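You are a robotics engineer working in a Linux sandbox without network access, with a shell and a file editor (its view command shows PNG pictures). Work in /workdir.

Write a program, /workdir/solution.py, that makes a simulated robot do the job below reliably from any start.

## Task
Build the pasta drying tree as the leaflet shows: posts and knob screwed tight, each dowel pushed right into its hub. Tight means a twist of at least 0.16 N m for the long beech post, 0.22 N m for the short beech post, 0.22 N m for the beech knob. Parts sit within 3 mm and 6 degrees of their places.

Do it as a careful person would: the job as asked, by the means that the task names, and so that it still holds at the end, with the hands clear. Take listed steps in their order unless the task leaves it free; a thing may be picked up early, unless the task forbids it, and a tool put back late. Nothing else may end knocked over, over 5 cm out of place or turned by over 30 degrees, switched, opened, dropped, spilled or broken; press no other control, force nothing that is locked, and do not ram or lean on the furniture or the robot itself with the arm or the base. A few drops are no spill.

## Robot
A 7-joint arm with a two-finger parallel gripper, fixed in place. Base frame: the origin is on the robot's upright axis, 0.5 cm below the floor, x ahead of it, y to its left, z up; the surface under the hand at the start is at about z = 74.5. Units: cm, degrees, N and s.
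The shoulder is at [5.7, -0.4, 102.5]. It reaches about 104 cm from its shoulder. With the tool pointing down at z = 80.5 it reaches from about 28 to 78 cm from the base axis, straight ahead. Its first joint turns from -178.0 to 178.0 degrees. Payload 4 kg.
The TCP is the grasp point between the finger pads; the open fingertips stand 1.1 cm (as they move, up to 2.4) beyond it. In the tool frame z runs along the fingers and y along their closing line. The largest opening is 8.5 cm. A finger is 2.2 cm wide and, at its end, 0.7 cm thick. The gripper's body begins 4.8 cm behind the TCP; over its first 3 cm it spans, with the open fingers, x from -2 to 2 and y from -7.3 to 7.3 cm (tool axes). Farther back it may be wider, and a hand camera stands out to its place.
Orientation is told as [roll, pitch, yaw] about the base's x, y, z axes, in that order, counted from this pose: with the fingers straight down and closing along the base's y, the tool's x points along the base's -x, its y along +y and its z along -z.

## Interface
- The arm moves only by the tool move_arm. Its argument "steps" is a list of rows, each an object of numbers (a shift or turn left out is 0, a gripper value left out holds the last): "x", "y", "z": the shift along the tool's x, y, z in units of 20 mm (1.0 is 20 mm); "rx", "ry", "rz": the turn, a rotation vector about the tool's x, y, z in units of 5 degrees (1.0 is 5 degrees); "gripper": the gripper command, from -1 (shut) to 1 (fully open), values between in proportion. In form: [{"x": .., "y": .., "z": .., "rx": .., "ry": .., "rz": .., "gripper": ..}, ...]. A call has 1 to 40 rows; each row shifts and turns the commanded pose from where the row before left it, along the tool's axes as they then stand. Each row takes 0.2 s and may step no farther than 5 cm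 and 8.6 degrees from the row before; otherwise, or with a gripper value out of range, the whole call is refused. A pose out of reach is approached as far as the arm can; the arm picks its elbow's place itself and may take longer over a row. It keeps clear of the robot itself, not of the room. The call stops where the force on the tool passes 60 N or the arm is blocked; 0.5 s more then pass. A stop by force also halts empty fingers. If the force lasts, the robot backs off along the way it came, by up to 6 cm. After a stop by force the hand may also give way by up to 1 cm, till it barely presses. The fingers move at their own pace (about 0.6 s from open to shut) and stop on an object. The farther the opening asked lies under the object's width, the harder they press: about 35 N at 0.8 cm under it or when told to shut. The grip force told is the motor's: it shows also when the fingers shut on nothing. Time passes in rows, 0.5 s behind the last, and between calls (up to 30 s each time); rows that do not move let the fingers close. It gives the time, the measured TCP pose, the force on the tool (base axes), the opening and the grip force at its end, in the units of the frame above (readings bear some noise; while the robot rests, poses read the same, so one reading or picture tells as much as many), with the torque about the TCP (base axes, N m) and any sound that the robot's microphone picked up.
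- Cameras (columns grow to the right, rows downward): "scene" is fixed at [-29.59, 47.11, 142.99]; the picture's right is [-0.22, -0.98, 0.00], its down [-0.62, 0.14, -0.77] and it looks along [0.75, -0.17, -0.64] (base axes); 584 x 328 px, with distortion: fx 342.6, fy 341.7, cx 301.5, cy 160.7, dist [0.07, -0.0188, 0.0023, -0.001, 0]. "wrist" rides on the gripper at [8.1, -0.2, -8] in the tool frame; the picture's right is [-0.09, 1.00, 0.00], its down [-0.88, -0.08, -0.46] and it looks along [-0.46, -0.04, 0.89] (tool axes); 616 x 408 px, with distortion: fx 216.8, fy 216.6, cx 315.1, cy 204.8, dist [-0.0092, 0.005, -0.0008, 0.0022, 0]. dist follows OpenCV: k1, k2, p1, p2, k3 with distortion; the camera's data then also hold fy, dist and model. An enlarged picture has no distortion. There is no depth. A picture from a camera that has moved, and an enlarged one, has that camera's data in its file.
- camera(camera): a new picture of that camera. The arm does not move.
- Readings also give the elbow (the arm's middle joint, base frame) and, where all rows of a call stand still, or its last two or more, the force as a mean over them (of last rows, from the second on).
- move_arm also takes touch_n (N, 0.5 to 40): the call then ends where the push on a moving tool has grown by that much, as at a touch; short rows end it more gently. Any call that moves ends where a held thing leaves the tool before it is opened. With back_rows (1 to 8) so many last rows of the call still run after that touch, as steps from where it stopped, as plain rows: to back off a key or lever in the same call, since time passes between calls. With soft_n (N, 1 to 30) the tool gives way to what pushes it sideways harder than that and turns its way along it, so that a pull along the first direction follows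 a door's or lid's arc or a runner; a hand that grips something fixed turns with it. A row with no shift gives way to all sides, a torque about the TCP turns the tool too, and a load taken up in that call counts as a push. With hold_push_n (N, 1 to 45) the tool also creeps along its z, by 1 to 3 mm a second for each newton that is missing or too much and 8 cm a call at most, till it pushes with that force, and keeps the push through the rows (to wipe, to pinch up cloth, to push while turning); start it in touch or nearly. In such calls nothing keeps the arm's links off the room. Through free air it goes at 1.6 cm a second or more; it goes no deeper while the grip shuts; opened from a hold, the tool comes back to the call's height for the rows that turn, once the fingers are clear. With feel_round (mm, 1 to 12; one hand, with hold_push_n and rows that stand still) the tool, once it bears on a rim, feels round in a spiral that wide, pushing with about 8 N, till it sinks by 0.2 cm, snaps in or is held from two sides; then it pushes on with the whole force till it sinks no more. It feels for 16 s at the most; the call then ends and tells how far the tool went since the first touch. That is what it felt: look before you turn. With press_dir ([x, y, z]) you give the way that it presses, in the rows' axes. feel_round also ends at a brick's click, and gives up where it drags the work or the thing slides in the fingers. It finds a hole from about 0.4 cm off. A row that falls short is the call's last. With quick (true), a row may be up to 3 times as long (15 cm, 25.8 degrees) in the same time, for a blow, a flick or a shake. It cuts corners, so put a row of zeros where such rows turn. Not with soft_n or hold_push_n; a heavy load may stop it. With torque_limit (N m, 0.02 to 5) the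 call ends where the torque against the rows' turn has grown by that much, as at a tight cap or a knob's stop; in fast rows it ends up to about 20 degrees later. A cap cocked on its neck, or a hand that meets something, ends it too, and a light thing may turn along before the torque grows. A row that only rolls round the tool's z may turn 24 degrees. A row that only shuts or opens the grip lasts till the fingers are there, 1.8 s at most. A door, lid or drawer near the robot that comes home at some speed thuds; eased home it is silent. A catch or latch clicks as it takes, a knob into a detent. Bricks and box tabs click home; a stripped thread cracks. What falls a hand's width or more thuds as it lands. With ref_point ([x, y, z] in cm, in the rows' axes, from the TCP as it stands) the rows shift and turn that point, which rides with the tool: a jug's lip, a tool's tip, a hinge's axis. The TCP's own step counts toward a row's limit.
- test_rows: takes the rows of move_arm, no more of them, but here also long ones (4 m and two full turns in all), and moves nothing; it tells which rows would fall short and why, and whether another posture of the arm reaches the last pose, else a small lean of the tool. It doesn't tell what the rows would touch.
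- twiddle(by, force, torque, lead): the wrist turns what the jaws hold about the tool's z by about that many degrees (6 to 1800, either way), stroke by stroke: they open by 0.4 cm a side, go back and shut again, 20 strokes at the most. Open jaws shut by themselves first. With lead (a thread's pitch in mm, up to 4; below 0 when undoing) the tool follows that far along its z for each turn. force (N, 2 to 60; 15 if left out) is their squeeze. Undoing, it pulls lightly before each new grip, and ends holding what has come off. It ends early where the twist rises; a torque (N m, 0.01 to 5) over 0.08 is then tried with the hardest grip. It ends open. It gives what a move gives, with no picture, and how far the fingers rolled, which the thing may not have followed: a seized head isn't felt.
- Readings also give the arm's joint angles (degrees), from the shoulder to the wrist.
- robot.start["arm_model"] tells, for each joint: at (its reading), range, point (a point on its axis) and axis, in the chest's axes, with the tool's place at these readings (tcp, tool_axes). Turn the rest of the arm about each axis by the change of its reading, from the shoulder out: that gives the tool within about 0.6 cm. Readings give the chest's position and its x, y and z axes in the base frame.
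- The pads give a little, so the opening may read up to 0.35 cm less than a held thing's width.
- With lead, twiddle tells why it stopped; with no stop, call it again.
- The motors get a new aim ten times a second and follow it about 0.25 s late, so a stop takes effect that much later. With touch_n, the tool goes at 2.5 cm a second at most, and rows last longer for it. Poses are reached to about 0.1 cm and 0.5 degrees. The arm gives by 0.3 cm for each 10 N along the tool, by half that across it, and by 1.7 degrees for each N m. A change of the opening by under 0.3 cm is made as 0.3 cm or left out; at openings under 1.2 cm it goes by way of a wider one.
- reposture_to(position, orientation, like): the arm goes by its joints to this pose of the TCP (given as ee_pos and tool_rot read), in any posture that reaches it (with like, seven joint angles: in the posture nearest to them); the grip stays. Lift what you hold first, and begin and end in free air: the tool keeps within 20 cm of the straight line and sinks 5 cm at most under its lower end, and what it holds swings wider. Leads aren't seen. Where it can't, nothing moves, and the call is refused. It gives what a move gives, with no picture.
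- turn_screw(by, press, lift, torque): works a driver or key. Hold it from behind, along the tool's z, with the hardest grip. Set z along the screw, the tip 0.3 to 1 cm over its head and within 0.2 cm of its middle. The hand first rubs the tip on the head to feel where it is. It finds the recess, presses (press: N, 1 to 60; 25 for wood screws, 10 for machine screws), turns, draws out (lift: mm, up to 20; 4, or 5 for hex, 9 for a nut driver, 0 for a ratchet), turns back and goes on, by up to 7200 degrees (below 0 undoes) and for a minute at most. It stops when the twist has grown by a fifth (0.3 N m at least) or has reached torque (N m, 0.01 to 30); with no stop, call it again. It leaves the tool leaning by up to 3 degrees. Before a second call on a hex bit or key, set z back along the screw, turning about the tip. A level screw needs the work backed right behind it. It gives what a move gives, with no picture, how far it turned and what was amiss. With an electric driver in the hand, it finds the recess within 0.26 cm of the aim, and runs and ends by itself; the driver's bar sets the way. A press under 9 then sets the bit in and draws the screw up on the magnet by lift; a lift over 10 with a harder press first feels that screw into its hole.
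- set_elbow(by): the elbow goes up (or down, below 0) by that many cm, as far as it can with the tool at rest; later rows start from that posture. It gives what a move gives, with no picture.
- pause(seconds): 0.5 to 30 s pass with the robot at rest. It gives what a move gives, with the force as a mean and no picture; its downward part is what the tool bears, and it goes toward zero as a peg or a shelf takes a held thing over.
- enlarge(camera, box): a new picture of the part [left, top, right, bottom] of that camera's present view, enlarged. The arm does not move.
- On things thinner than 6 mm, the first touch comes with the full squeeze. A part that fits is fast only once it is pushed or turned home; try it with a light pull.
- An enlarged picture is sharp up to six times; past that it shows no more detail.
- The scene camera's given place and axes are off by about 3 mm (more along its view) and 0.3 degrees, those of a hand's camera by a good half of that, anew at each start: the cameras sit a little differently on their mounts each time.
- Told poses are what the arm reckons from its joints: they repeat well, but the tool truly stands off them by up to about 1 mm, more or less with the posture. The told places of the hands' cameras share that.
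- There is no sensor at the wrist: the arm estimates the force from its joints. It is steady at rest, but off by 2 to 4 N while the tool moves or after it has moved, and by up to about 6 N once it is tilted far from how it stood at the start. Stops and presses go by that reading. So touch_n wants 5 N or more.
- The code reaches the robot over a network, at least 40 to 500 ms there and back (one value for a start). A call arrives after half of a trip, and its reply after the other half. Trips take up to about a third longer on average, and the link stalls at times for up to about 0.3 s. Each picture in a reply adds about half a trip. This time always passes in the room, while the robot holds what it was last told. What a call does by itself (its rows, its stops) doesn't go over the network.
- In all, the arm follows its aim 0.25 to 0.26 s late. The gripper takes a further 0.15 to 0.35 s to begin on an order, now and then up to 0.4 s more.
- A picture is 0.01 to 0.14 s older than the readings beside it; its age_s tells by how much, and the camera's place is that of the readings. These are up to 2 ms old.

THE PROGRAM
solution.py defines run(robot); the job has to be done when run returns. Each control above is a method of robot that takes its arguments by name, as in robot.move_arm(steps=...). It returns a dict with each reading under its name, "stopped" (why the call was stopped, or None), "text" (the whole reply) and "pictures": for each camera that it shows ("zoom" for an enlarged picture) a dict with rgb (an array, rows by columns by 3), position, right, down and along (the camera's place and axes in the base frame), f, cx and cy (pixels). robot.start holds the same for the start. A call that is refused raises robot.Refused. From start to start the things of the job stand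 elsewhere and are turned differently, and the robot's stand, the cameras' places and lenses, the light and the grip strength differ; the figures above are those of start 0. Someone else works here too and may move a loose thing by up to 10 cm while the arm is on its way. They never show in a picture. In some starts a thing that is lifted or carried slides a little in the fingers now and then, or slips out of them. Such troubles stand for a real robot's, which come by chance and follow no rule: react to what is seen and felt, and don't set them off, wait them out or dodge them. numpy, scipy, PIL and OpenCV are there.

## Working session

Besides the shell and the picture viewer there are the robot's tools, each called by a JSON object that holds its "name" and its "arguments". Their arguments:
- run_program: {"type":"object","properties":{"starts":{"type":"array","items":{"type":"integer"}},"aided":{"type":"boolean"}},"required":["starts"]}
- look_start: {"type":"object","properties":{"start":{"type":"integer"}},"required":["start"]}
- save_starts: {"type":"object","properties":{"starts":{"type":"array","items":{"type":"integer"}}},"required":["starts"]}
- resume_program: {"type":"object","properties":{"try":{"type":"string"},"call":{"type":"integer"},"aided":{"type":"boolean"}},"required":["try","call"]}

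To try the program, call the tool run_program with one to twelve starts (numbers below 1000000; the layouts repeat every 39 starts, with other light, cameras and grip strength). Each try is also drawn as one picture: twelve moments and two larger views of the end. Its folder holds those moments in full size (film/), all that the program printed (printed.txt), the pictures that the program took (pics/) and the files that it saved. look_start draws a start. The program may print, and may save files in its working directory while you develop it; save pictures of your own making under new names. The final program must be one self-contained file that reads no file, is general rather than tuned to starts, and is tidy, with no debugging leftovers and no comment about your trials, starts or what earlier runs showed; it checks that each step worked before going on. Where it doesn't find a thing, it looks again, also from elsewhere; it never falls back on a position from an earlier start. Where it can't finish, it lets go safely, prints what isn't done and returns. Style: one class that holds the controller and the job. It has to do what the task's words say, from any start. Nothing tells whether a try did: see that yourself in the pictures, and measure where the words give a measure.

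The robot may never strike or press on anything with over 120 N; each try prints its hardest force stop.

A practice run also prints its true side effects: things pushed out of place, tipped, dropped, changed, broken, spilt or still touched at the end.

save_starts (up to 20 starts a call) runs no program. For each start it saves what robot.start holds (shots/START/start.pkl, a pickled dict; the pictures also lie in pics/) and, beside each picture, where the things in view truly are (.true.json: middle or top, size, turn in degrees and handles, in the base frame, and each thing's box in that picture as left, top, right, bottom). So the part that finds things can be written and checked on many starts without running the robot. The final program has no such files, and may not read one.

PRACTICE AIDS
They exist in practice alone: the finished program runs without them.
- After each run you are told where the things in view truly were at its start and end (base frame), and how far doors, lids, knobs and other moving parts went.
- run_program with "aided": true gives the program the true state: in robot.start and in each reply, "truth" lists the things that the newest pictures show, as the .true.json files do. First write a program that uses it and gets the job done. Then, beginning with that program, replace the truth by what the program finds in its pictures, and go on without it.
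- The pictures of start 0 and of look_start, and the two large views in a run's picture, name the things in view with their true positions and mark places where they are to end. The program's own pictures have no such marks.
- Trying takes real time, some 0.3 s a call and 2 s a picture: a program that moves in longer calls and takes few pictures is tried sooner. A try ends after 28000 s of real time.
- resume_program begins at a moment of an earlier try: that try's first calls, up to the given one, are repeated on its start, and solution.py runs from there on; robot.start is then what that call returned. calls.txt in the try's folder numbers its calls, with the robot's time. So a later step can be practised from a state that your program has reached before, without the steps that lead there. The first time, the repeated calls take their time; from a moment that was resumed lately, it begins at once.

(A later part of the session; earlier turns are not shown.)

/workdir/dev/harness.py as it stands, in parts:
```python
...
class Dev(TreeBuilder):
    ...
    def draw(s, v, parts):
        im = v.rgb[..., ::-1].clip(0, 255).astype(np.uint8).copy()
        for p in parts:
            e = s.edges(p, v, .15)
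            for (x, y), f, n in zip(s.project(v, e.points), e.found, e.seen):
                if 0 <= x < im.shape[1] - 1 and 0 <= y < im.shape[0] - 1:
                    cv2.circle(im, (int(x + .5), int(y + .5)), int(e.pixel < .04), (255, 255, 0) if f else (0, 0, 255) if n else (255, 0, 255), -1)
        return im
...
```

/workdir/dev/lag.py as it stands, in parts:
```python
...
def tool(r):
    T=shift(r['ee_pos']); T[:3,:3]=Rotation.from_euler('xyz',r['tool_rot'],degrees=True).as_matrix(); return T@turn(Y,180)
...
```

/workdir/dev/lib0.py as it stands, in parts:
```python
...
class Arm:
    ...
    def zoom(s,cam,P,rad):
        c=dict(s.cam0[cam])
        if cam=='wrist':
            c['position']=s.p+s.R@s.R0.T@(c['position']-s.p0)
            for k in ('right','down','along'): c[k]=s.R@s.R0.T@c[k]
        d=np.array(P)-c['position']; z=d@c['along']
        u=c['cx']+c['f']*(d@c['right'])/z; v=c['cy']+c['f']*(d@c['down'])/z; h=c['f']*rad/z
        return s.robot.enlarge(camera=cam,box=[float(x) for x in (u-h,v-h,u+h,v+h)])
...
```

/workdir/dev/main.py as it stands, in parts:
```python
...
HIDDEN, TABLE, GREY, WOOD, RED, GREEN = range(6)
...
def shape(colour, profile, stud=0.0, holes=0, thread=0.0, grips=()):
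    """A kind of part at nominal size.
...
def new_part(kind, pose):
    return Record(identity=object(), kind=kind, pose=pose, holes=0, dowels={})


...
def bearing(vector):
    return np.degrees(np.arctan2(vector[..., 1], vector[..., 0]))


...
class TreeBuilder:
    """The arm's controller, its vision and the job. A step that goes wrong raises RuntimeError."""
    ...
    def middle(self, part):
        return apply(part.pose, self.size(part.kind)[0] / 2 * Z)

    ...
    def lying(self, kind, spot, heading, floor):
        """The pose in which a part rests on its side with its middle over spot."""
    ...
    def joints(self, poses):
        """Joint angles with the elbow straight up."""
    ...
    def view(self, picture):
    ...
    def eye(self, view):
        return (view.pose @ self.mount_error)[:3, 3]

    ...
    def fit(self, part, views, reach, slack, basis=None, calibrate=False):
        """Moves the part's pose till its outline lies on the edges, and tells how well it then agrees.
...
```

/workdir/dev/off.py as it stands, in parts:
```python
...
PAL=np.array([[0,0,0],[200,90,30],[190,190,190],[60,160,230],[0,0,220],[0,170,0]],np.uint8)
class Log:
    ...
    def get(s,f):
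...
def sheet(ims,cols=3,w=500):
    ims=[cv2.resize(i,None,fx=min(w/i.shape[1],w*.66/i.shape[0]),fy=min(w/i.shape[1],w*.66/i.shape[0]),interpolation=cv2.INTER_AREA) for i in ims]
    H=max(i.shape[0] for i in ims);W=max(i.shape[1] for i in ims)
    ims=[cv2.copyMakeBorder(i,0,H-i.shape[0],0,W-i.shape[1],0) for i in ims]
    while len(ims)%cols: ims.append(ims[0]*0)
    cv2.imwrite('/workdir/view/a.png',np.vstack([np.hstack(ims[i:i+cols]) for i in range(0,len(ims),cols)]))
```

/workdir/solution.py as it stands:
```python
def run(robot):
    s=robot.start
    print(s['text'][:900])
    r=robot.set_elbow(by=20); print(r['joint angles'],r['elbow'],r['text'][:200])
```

View /workdir/view/a.png

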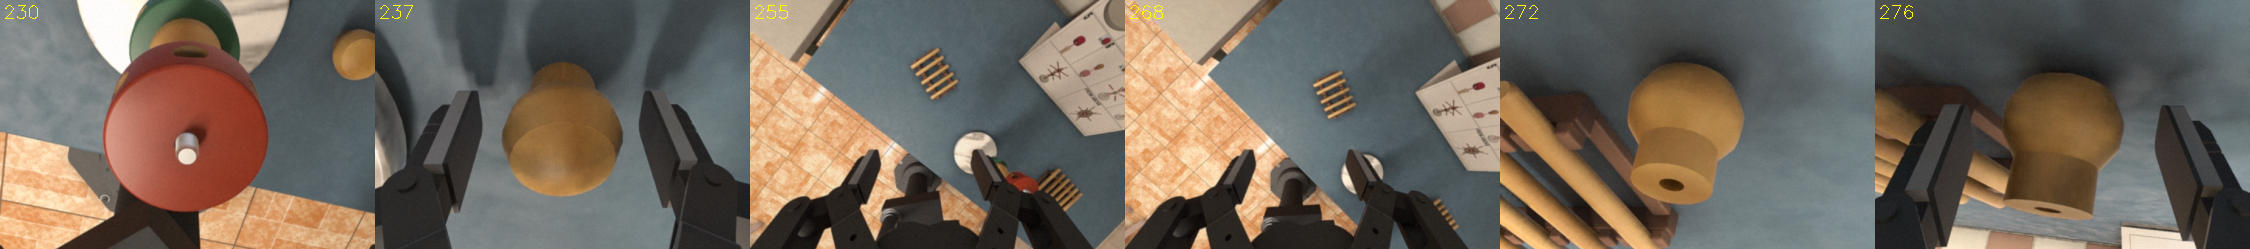

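{"name": "resume_program", "arguments": {"try": "065_start4028", "call": 257}}

```text
start 4028: the program ran to its end; ended at 801 s after 1 calls; force stops 0; side effects: none; picture: runs/066_start4028/film.png
truly, at the start (base frame, cm): marble base middle [51.8, 45.8, 75.7], turned -122.0 degrees; green hub middle [29.8, 30.7, 75.4], turned -88.0 degrees; short dowel middle [18.1, 77.3, 76.0], turned -65.0 degrees; short dowel middle [19.4, 74.6, 76.0], turned -65.0 degrees; short dowel middle [20.8, 71.4, 76.0], turned -65.0 degrees; short dowel middle [22.2, 68.5, 76.0], turned -65.0 degrees; short dowel middle [23.5, 65.8, 76.0], turned -65.0 degrees; red hub middle [26.5, 38.5, 75.4], turned 14.0 degrees; long dowel middle [61.5, 21.7, 76.0], turned -53.0 degrees; long dowel middle [63.6, 19.0, 76.0], turned -53.0 degrees; long dowel middle [65.6, 16.4, 76.0], turned -53.0 degrees; long dowel middle [67.5, 13.8, 76.0], turned -53.0 degrees; long dowel middle [69.5, 11.3, 76.0], turned -53.0 degrees; long dowel middle [71.4, 8.7, 76.0], turned -53.0 degrees; long beech post middle [39.0, 62.0, 75.8], turned 76.0 degrees; short beech post middle [54.5, 27.9, 75.8], turned -74.0 degrees
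truly, at the end (base frame, cm): marble base middle [32.9, 39.5, 75.7], turned -120.0 degrees; green hub middle [32.9, 39.6, 90.3], turned -103.0 degrees; short dowel middle [18.1, 77.3, 76.0], turned -65.0 degrees; short dowel middle [19.4, 74.6, 76.0], turned -65.0 degrees; short dowel middle [20.8, 71.4, 76.0], turned -65.0 degrees; short dowel middle [22.2, 68.5, 76.0], turned -65.0 degrees; short dowel middle [23.5, 65.8, 76.0], turned -65.0 degrees; red hub middle [32.8, 39.5, 100.7], turned -6.0 degrees; long dowel middle [61.5, 21.7, 76.0], turned -53.0 degrees; long dowel middle [63.6, 19.0, 76.0], turned -53.0 degrees; long dowel middle [65.6, 16.4, 76.0], turned -53.0 degrees; long dowel middle [67.5, 13.8, 76.0], turned -53.0 degrees; long dowel middle [69.5, 11.3, 76.0], turned -53.0 degrees; long dowel middle [71.4, 8.7, 76.0], turned -53.0 degrees; long beech post middle [32.9, 39.5, 84.5], turned -50.0 degrees; short beech post middle [32.9, 39.5, 97.4], turned -66.0 degrees
clock: 800.0
ee_pos: [28.83, 39.81, 115.08]
tool_rot: [0.0, 23.1, -119.9]
contact_force: [-0.3, 1.7, -0.8]
moment: [-0.17, -0.25, 0.13]
gripper_width: 8.51
gripper_force: 0.0
joint angles: [105.7, 57.0, 135.5, 89.7, 107.6, -117.5, -120.4]
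elbow: [-2.1, 34.59, 124.99]
out of reach, approached as far as the arm can: row 3 (row 3: the arm would meet the robot's body; short by 1.5 cm and 2.0 degrees)
joints allow a turn about the tool's z of: [50.0, 0.0]
chest position: [-0.0, 0.01, 102.48]
chest axes: [[1.0, 0.0, 0.0], [0.0, 1.0, 0.0], [0.0, 0.0, 1.0]]
[105.7, 56.9, 135.5, 89.7, 107.7, -117.6, -120.4] [-2.01, 34.58, 125.11] clock: 800.9
ee_pos: [28.86, 39.78, 115.1]
tool_rot: [-0.1, 23.1, -120.0]
contact_force: [-0.3, 1.7, -0.8]
moment: [-0.18, -0.24, 0.14]
gripper_width: 8.51
gripper_force: 0.2
joint angles: [105.7, 56.
```

```bash
cd /workdir && cp dev/main.py solution.py; cd dev && cat > t35.py <<'E'
from off import *
import json
L=Log('061_start829'); b,_,_,_=L.get([f for f in L.fits if 'pose' in f and f['n']>30][0])
b.tree=[];b.loose=[];b.held=None;b.mount_error=np.eye(4);b.scale=1.012;b.table=74.0
def load(n,op):
    p='/workdir/runs/065_start4028/pics/%03d_zoom'%n; j=json.load(open(p+'.json')); j['rgb']=cv2.imread(p+'.png')[...,::-1]; b.opening=op; return b.view(j)
if __name__=='__main__':
    z=sorted(int(f.split('/')[-1][:3]) for f in glob.glob('/workdir/runs/065_start4028/pics/*zoom.png'))
    print([(n,np.median(load(n,8.5).tint,(0,1))) for n in z[:3]])
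    b.neutral=np.median(load(z[1],8.5).tint,(0,1))
    V=[load(272,8.5),load(276,6.4)]
    best=[]
    for h in range(0,360,30):
        w=np.argwhere(V[0].labels[:,:]==WOOD); ray=V[0].pose[:3,:3]@np.r_[(np.array(V[0].rgb.shape[1::-1])/2-V[0].centre)/V[0].f,1]; e=b.eye(V[0]); spot=e+ray*(76.1-e[2])/ray[2]
        p=new_part('knob',b.lying('knob',spot,h,b.table))
        for k in range(2): m=TreeBuilder.fit(b,p,V,1.2,[.5,.5,.3,10,10,20])
        best.append((m,h,p))
    best.sort(key=lambda x:-x[0])
    for m,h,p in best[:4]: print('%.2f'%m,h,b.middle(p),'heading %.0f tilt %.0f'%(bearing(p.pose[:3,2]),np.degrees(np.arcsin(p.pose[2,2]))))
    print('model tilt',np.degrees(np.arcsin(b.lying('knob',spot,0,74)[2,2])),'tool',b.tool[:3,:3].T, b.joints(b.tool))
    p=best[0][2]; sheet([b.draw(V[0],[p]),PAL[V[0].labels],b.draw(V[1],[p]),PAL[V[1].labels]],4,330)
E
python t35.py
```

```text
[(6, array([ 0.1 , -0.14], dtype=float32)), (9, array([ 0.09, -0.11], dtype=float32)), (11, array([-0.07,  0.01], dtype=float32))]
0.66 150 [53.53 23.11 75.62] heading 173 tilt 38
0.66 120 [53.51 23.11 75.63] heading 173 tilt 38
0.66 180 [54.   23.29 75.42] heading 180 tilt 17
0.63 210 [53.78 23.49 75.52] heading -150 tilt 22
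model tilt 14.299999999999905 tool [[-0.74 -0.29 -0.6 ]
 [-0.29  0.95 -0.1 ]
 [ 0.6   0.1  -0.79]] [ 36.32  42.4    0.   126.49 144.13  28.23  20.24]
```

View /workdir/view/a.png

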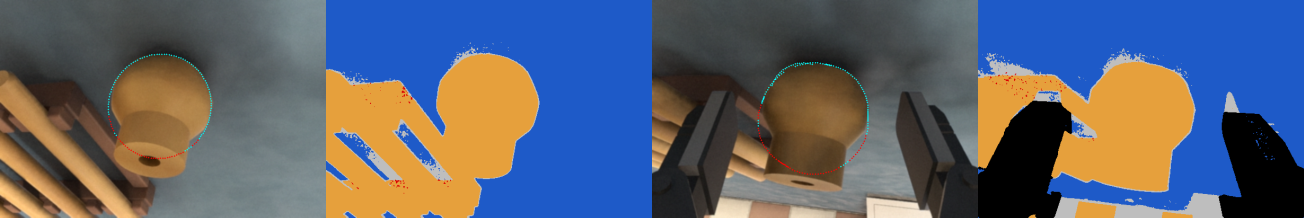

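```bash
cd /workdir && cmp dev/main.py solution.py && cmp dev/main.py dev/main_063.py && wc -l solution.py && sed -n 1,420p solution.py
```

```text
1383 solution.py
"""Builds the pasta drying tree.

Every part is a solid of revolution. The hand camera finds the parts by colour in a top-down map
and then places them exactly by fitting their outlines to the colour edges in its pictures.
Poses are 4 x 4 matrices in the base frame (cm); a part's origin is its foot, its z is its axis.
"""
from contextlib import suppress
from types import SimpleNamespace as Record

import cv2
import numpy as np
from numpy.linalg import inv, norm
from scipy import ndimage
from scipy.spatial.transform import Rotation

X, Y, Z = np.eye(3)
HIDDEN, TABLE, GREY, WOOD, RED, GREEN = range(6)


def post_profile(length):
    return [(0, 1.9), (1.6, 1.9), (2.6, 1.3), (length - 1.4, 1.3), (length - 0.6, 1.7), (length, 1.7)]


def rod_profile(length, radius, chamfer):
    return [(0, radius - chamfer), (chamfer, radius), (length - chamfer, radius), (length, radius - chamfer)]


def shape(colour, profile, stud=0.0, holes=0, thread=0.0, grips=()):
    """A kind of part at nominal size.

    profile: (height, radius) corners. thread: how far the part has to be screwed down.
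    grips: (height, the hand's slant from square toward the part's top), the handiest first.
    """
    return Record(colour=colour, profile=np.array([(0, 0), *profile, (profile[-1][0], 0)], float),
                  stud=stud, holes=holes, thread=thread, grips=grips)


SHAPES = {
    "base": shape(GREY, rod_profile(2.2, 8.48, 0.1), stud=1.2),
    "green hub": shape(GREEN, rod_profile(2.8, 2.94, 0.1), holes=5, grips=[(1.9, 90)]),
    "red hub": shape(RED, rod_profile(2.8, 2.94, 0.1), holes=6, grips=[(1.9, 90)]),
    "long post": shape(WOOD, post_profile(12.5), stud=3.8, thread=0.4,
                       grips=[(12.2, 90), (6.8, 30), (6.8, 22), (6.8, 14)]),
    "short post": shape(WOOD, post_profile(7.5), stud=3.8, thread=0.4,
                        grips=[(7.2, 90), (4.35, 30), (4.35, 22), (4.35, 14)]),
    "long dowel": shape(WOOD, rod_profile(16.5, 0.6, 0.12),
                        grips=[(7, 6), (5.7, 0), (7, 12), (5.7, -6), (9.5, 16), (9.5, 22)]),
    "short dowel": shape(WOOD, rod_profile(11.5, 0.6, 0.12), grips=[(6.9, 10), (6.9, 6), (6.9, 16), (6.9, 22)]),
    "knob": shape(WOOD, [(0, 1.4), (1.35, 1.4), (2.15, 1.95), (2.95, 2.1), (3.85, 1.75), (4.25, 1.05), (4.35, 0.6)],
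                  thread=0.85, grips=[(2.9, 90)]),
}
TRUNK = ("long post", "green hub", "short post", "red hub", "knob")
BRANCHES = (("short dowel", "green hub"), ("long dowel", "red hub"))
HOLE_RADIUS, HOLE_DEPTH, RACK_HEIGHT = 0.7, 1.8, 2.0
THREAD_LEAD, TIGHT, TIGHT_ENOUGH = 1.25, 0.33, 0.26

UPPER_ARM, FOREARM, HAND = 42.08, 31.43, 30.95
REACH = 72.2
MAP_CELL, MAP_CELLS = 0.3, 450
WIDE_OPEN, GRIP_POINT = 8.5, 1.15
TWIST = 24
ATTEMPTS = 6
OUTLOOKS = ((0, 54), (7, 60), (-7, 46))
CASTS = np.array([(0, 0), (9, 5), (-9, -5), (9, -5), (-9, 5), (0, 10), (0, -10)]) / 100 + (0.01, -0.02)


def new_part(kind, pose):
    return Record(identity=object(), kind=kind, pose=pose, holes=0, dowels={})


def shift(vector):
    vector = np.asarray(vector, float)
    pose = np.tile(np.eye(4), vector.shape[:-1] + (1, 1))
    pose[..., :3, 3] = vector
    return pose


def turn(axis, degrees=1.0):
    vector = np.multiply.outer(np.asarray(degrees, float), axis)
    pose = shift(np.zeros_like(vector))
    matrices = Rotation.from_rotvec(vector.reshape(-1, 3), degrees=True).as_matrix()
    pose[..., :3, :3] = matrices.reshape(vector.shape + (3,))
    return pose


def turning(pose):
    """The rotation vector of a pose, in degrees."""
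    return Rotation.from_matrix(pose[..., :3, :3]).as_rotvec(degrees=True)


def apply(pose, points):
    if np.ndim(points) == 1:
        return pose[..., :3, :3] @ points + pose[..., :3, 3]
    return points @ pose[..., :3, :3].swapaxes(-1, -2) + pose[..., None, :3, 3]


def unit(vectors):
    return vectors / np.maximum(norm(vectors, axis=-1, keepdims=True), 1e-9)


def bearing(vector):
    return np.degrees(np.arctan2(vector[..., 1], vector[..., 0]))


def excess(value, limit):
    return np.maximum(value - limit, 0)


def fingertip(opening):
    """How far the fingertips stand beyond the TCP."""
    return 2.4 - 1.3 * (max(opening, 0) / 8.5) ** 2.4


def gaps(points, cylinders):
    """Signed distances from points to cylinders given as rows of foot, axis, length and radius."""
    foot, axis, length, radius = cylinders[:, :3], cylinders[:, 3:6], cylinders[:, 6], cylinders[:, 7]
    along = points @ axis.T - (foot * axis).sum(1)
    squared = (points ** 2).sum(-1, keepdims=True) - 2 * points @ foot.T + (foot ** 2).sum(1)
    beside = np.sqrt(excess(squared, along ** 2)) - radius
    beyond = np.maximum(-along, along - length)
    return np.hypot(excess(beside, 0), excess(beyond, 0)) + np.minimum(np.maximum(beside, beyond), 0)


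def paced(poses_at, pace):
    """Rows along a path (a function of 0..1), at most pace cm each, that start and end gently."""
    fine = np.linspace(0, 1, 30)
    poses = poses_at(fine)
    steps = inv(poses[:-1]) @ poses[1:]
    effort = np.cumsum(np.maximum(norm(steps[:, :3, 3], axis=1) / pace, norm(turning(steps), axis=1) / 7) + 1e-6)
    count = int(np.ceil(effort[-1])) + 2
    speed = np.minimum(np.minimum(np.arange(1, count + 1), np.arange(count, 0, -1)), 3)
    return poses_at(np.interp(np.cumsum(speed) / speed.sum() * effort[-1], np.r_[0, effort], fine))


class TreeBuilder:
    """The arm's controller, its vision and the job. A step that goes wrong raises RuntimeError."""

    def __init__(self, robot):
        self.robot = robot
        start = robot.start
        points = np.array(start["arm_model"]["point"])
        self.shoulder = np.array(start["chest position"]) + [*points[0, :2], points[1, 2]]
        self.held = self.in_hand = self.swing = None
        self.read(start)
        self.aim = self.tool
        self.lens = start["pictures"]["wrist"]
        self.mount = inv(self.tool) @ self.camera_pose(self.lens)
        self.mount_error = np.eye(4)
        self.neutral = CASTS[0]
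        self.dowel_lightness = 1.0
        self.scale = 1.0
        self.table = 74.5
        self.ahead = bearing(self.tool[:3, 3] - self.shoulder)
        self.sector = self.ahead + np.array([-26, 26])
        self.tree = []
        self.loose = []
        self.racks = []
        self.letdowns = []
        self.walls = np.empty((0, 8))
        self.ground = None

    # ---------------------------------------------------------------- parts

    def profile(self, kind):
        return SHAPES[kind].profile.T * self.scale

    def size(self, kind):
        """Length, radius and stud length."""
        heights, radii = self.profile(kind)
        return heights[-1], radii.max(), SHAPES[kind].stud * self.scale

    def slender(self, kind):
        length, radius, _ = self.size(kind)
        return length > 3 * radius

    def middle(self, part):
        return apply(part.pose, self.size(part.kind)[0] / 2 * Z)

    def mounted(self, kind):
        return next((part for part in self.tree if part.kind == kind), None)

    def top(self, part):
        return apply(part.pose, self.size(part.kind)[0] * Z)

    def girth(self, kind, height):
        heights, radii = self.profile(kind)
        return np.interp(height, heights[1:-1], radii[1:-1], left=0, right=0)

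    def cylinders(self, parts):
        rows = []
        for part in parts:
            length, radius, stud = self.size(part.kind)
            rows.append([*part.pose[:3, 3], *part.pose[:3, 2], length, radius])
            if stud:
                rows.append([*apply(part.pose, length * Z), *part.pose[:3, 2], stud, 0.4])
        return np.reshape(rows, (-1, 8))

    def balls(self, kind):
        """Spheres (centre, radius) along a part's axis that roughly fill it."""
        length, radius, stud = self.size(kind)
        inset = min(radius, length / 2)
        body = np.linspace(inset, length - inset, int(length / 1.2) + 1)
        return np.array([(0, 0, h, radius) for h in body] + [(0, 0, length + h, 0.4) for h in np.arange(0.5, stud)])

    def lying(self, kind, spot, heading, floor):
        """The pose in which a part rests on its side with its middle over spot."""
        heights, radii = self.profile(kind)
        fine = np.linspace(0, heights[-1], 50)
        balance = np.average(fine, weights=self.girth(kind, fine) ** 2)
        tilts = np.radians(np.arange(-15, 15, 0.1))[:, None]
        lifts = (radii * np.cos(tilts) - (heights - balance) * np.sin(tilts)).max(1)
        tilt = tilts[lifts.argmin(), 0]
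        level = floor + lifts.min() + (heights[-1] / 2 - balance) * np.sin(tilt)
        return (shift([*spot[:2], level]) @ turn(Z, heading) @ turn(Y, 90 - np.degrees(tilt))
                @ shift(-heights[-1] / 2 * Z))

    def socket(self, hub, hole, out=0.0):
        """The pose of a dowel that is so far short of home in a hole; its x points up."""
        length, radius, _ = self.size(hub.kind)
        return (hub.pose @ turn(Z, hole * 360 / SHAPES[hub.kind].holes)
                @ shift([radius - HOLE_DEPTH * self.scale + out, 0, length / 2]) @ turn(Y, 90) @ turn(Z, 180))

    # ---------------------------------------------------------------- arm model

    def wrist(self, poses):
        return poses[..., :3, 3] - HAND * poses[..., :3, 2] - self.shoulder

    def joints(self, poses):
        """Joint angles with the elbow straight up."""
        wrist = self.wrist(poses)
        span = norm(wrist, axis=-1)
        elbow = np.arccos(np.clip((span ** 2 - UPPER_ARM ** 2 - FOREARM ** 2) / (2 * UPPER_ARM * FOREARM), -1, 1))
        lift = np.arccos(wrist[..., 2] / span)
        lift -= np.arctan2(FOREARM * np.sin(elbow), UPPER_ARM + FOREARM * np.cos(elbow))
        swing, lift, elbow = bearing(wrist), np.degrees(lift), np.degrees(elbow)
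        hand = turn(Y, -lift - elbow) @ turn(Z, -swing) @ poses
        bend = np.degrees(np.arccos(np.clip(hand[..., 2, 2], -1, 1)))
        return np.stack([swing, lift, 0 * lift, elbow, -bearing(hand[..., :3, 2]), bend, bearing(hand[..., 2, :3])], -1)

    def pose_at(self, joints):
        swing, lift, _, elbow, twist, bend, roll = joints.T
        return (shift(self.shoulder) @ turn(Z, swing) @ turn(Y, lift) @ shift(UPPER_ARM * Z) @ turn(Y, elbow)
                @ shift(FOREARM * Z) @ turn(Z, -twist) @ turn(Y, bend) @ shift(HAND * Z) @ turn(Z, 180 - roll))

    def strain(self, poses):
        """A cost that is small in easy postures and above 1 where the arm cannot follow."""
        span = norm(self.wrist(poses), axis=-1)
        twist, bend, roll = np.moveaxis(np.abs(self.joints(poses))[..., 4:], -1, 0)
        roll_limit = np.interp(span, [58, 70], [180, 166])
        hard = (4 * excess(span, REACH) + excess(26.5, span) + excess(bend, 112) / 2 + excess(8, bend) / 4
                + excess(twist, 125) / 10 + excess(roll, roll_limit) / 2)
        return hard + excess(span, 66) / 60 + excess(25, bend) / 100 + excess(roll, 90) / 400 + roll / 4000

    def wound_up(self):
        """Whether the shoulder has swung round to its far side, where its first joint soon runs out."""
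        return self.angles[1] < -10 or abs(self.angles[0] - self.joints(self.tool)[0]) > 110

    def within_reach(self, pose):
        """The pose, drawn level toward the shoulder as far as the arm's length demands."""
        wrist = self.wrist(pose)
        allowed = np.sqrt(max(REACH ** 2 - wrist[2] ** 2, 100))
        return shift(-unit(wrist * [1, 1, 0]) * excess(norm(wrist[:2]), allowed)) @ pose

    def hand_balls(self, opening):
        """Spheres (centre, radius) in the tool frame that fill the hand and what it holds."""
        half, tip = opening / 2, fingertip(opening)
        side = np.array([(0.75, half + 0.35, tip - 0.35, 0.35), (-0.75, half + 0.35, tip - 0.35, 0.35),
                         (0, half + 0.7, tip - 2, 1), (0, half + 1.2, tip - 3.8, 1.3), (0, half + 1.6, tip - 5.5, 1.7),
                         (0, 3.6 + opening / 5, -6.5, 2), (0, 1.5, -7, 2.2), (5.8, 3.3, -15, 2.2)])
        centre = [(0, 0, -h, 3.8) for h in (11, 13, 15, 18, 21, 24)] + [(0, 0, -28, 4.8), (0, 0, -32, 4.8)]
        fittings = [(8.4, 0, -9.8, 2.3), (5.8, 0, -14.5, 2.4), (-4.1, 0, -9.5, 1.4), (-4.1, 0, -11.5, 1.4)]
        balls = np.vstack([side, side * [1, -1, 1, 1], centre, fittings])
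        if self.held:
            load = self.balls(self.held.kind)
            balls = np.vstack([balls, np.column_stack([apply(self.in_hand, load[:, :3]), load[:, 3]])])
        return balls

    def clearances(self, poses, opening, ignore=None):
        """For each pose, the hand's distance from each obstacle."""
        parts = [part for part in self.tree + self.loose if part is not ignore]
        fixtures = [[0, 0, self.table - 50, *Z, 50, 300], [*self.shoulder[:2], 0, *Z, self.shoulder[2] + 6, 11]]
        obstacles = np.vstack([self.cylinders(parts), fixtures, self.walls])
        balls = self.hand_balls(opening)
        return np.array([(gaps(apply(pose, balls[:, :3]), obstacles) - balls[:, 3:]).min(0) for pose in poses])

    def crowding(self, pose, opening, ignore):
        """A cost that is small where the hand has room and above 1 where it would hit something."""
        room = self.clearances([pose], opening, ignore)
        return (6 * excess(0.15, room) + 0.04 * excess(2, room) ** 2).sum()

    # ---------------------------------------------------------------- motion

    def read(self, reply):
        pose = shift(reply["ee_pos"])
        pose[:3, :3] = Rotation.from_euler("xyz", reply["tool_rot"], degrees=True).as_matrix()
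        self.place_tool(pose @ turn(Y, 180))
        self.angles = np.array(reply["joint angles"])
        self.opening = reply["gripper_width"]
        return reply

    def place_tool(self, pose):
        self.tool = pose
        if self.held:
            self.held.pose = pose @ self.in_hand

    def command(self, name, **arguments):
        """A control that moves the arm by itself, so that the commanded pose has to be read anew."""
        reply = self.read(getattr(self.robot, name)(**arguments))
        self.aim = self.tool
        return reply

    def follow(self, poses, **options):
        """Moves through the poses, one row each; tells whether the last was reached without a stop."""
        for first in range(0, len(poses), 40):
            chunk = np.array([self.aim, *poses[first:first + 40]])
            steps = inv(chunk[:-1]) @ chunk[1:]
            rows = np.column_stack([steps[:, :3, 3] / 2, turning(steps) / 5]).tolist()
            reply = self.command("move_arm", steps=[dict(zip(("x", "y", "z", "rx", "ry", "rz"), row)) for row in rows],
                                 **options)
            lost = self.opening < 0.4 or ("left the tool" in reply["text"] and self.held not in self.tree)
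            if self.held and lost:
                kind, self.held = self.held.kind, None
                raise RuntimeError(f"the {kind} slipped out of the fingers")
            if reply["stopped"] or "out of reach" in reply["text"]:
                return False
            self.aim = chunk[-1]
        return True

    def glide(self, goal, pace=1.5, **options):
        """Moves in a straight line."""
        start, step = self.aim, inv(self.aim) @ goal
        line = paced(lambda s: start @ shift(np.outer(s, step[:3, 3])) @ turn(turning(step), s), pace)
        return self.follow(line, **options)

    def trim(self, goal):
        """Takes out what the measured pose still lacks of a goal close by."""
        self.aim = self.tool
        self.glide(goal, 0.5)

    def route(self, goal):
        """Rows to the goal that keep clear of everything known, going over or round it where needed."""
        def legs(stops, pace):
            joints = [self.joints(pose) for pose in stops]
            for angles, near in zip(joints, (self.angles, joints[0], joints[3])):
                angles[6] += 360 * np.round((near[6] - angles[6]) / 360)
            for angles in joints[1:3]:
                angles[5] = min(angles[5], 110)
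            return np.concatenate([paced(lambda s: self.pose_at(a + np.outer(s, b - a)), pace)
                                   for a, b in zip(joints, joints[1:]) if np.abs(b - a).max() > 0.2] + [[goal]])

        wanted = np.minimum(self.clearances([self.aim, goal], self.opening).min(0), 2.5) - 0.2
        low, high = max(self.aim[2, 3], goal[2, 3]), self.table + 46
        chance = np.random.default_rng(0)
        best = (np.inf, None)
        for trial in range(80):
            ends = [self.aim, goal]
            if trial:
                level = min(low + 4 * (trial - 1), high) if trial < 10 else low + chance.random() * (high - low)
                spread = 0 if trial < 10 else 7
                ends = [self.within_reach(shift([*chance.normal(0, spread, 2), level - end[2, 3]]) @ end)
                        for end in ends]
            stops = [self.aim, *ends, goal]
            lack = excess(wanted, self.clearances(legs(stops, 2.0), self.opening)).max()
            best = min(best, (lack, stops), key=lambda option: option[0])
            if lack < 0.01 * trial + 0.01:
                break
        if best[0] > 1.8:
            raise RuntimeError("there is no clear way for the arm")
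        return legs(best[1], 2.5)

    def travel(self, goal):
        if abs(self.angles[2]) > 35 and abs(self.angles[6]) < 130:
            self.command("set_elbow", by=20)
        if not self.follow(self.route(self.within_reach(goal))):
            raise RuntimeError("the arm was stopped on its way")
        drift = inv(self.aim) @ self.tool
        self.aim = self.aim @ shift(0.7 * drift[:3, 3]) @ turn(turning(drift), 0.5)

    def grip(self, opening):
        if abs(opening - self.opening) > 0.2:
            self.read(self.robot.move_arm(steps=[{"gripper": float(np.clip(opening / 4.25 - 1, -1, 1))}]))

    def back_off(self, distance):
        self.glide(self.within_reach(self.aim @ shift(-distance * Z)))

    # ---------------------------------------------------------------- pictures

    @staticmethod
    def camera_pose(picture):
        pose = shift(picture["position"])
        axes = np.column_stack([picture["right"], picture["down"], picture["along"]])
        pose[:3, :3] = Rotation.from_matrix(axes).as_matrix()
        return pose

    def picture(self, centre=None, radius=None):
        """A view from the hand camera with its pixels sorted by colour, enlarged round centre if given."""
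        frame = np.array(self.lens["rgb"].shape[1::-1], float)
        half, spot = frame / 2, frame / 2
        if centre is not None:
            ray = apply(inv(self.tool @ self.mount @ self.mount_error), centre)
            span = self.lens["f"] * radius * norm(ray) / ray[2] ** 2
            half = np.clip(span, 20, half)
            spot = np.clip(ray[:2] / ray[2] * self.lens["f"] + [self.lens["cx"], self.lens["cy"]], half, frame - half)
        box = np.clip([spot - half, spot + half], 0, frame).ravel().tolist()
        return self.view(self.robot.enlarge(camera="wrist", box=box)["pictures"]["zoom"])

    def view(self, picture):
        view = Record(pose=self.camera_pose(picture), f=picture["f"], centre=np.array([picture["cx"], picture["cy"]]),
                      rgb=cv2.GaussianBlur(picture["rgb"].astype(np.float32), (0, 0), 0.7))
        self.place_tool(view.pose @ inv(self.mount))
        view.tint = np.log((view.rgb[..., ::2] + 8) / (view.rgb[..., 1:2] + 8))
        view.hand = self.hand_mask(view)
        self.sort_colours(view)
        return view

    def sort_colours(self, view):
        red, blue = np.moveaxis(view.tint - self.neutral, -1, 0)
        # In a highlight on wood the red channel is clipped, which would make it look green.
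        red = np.where(view.rgb[..., 0] > 243, np.maximum(red, excess(0, blue)), red)
        hue, strength = np.degrees(np.arctan2(blue, red)) % 360, np.hypot(red, blue)
```

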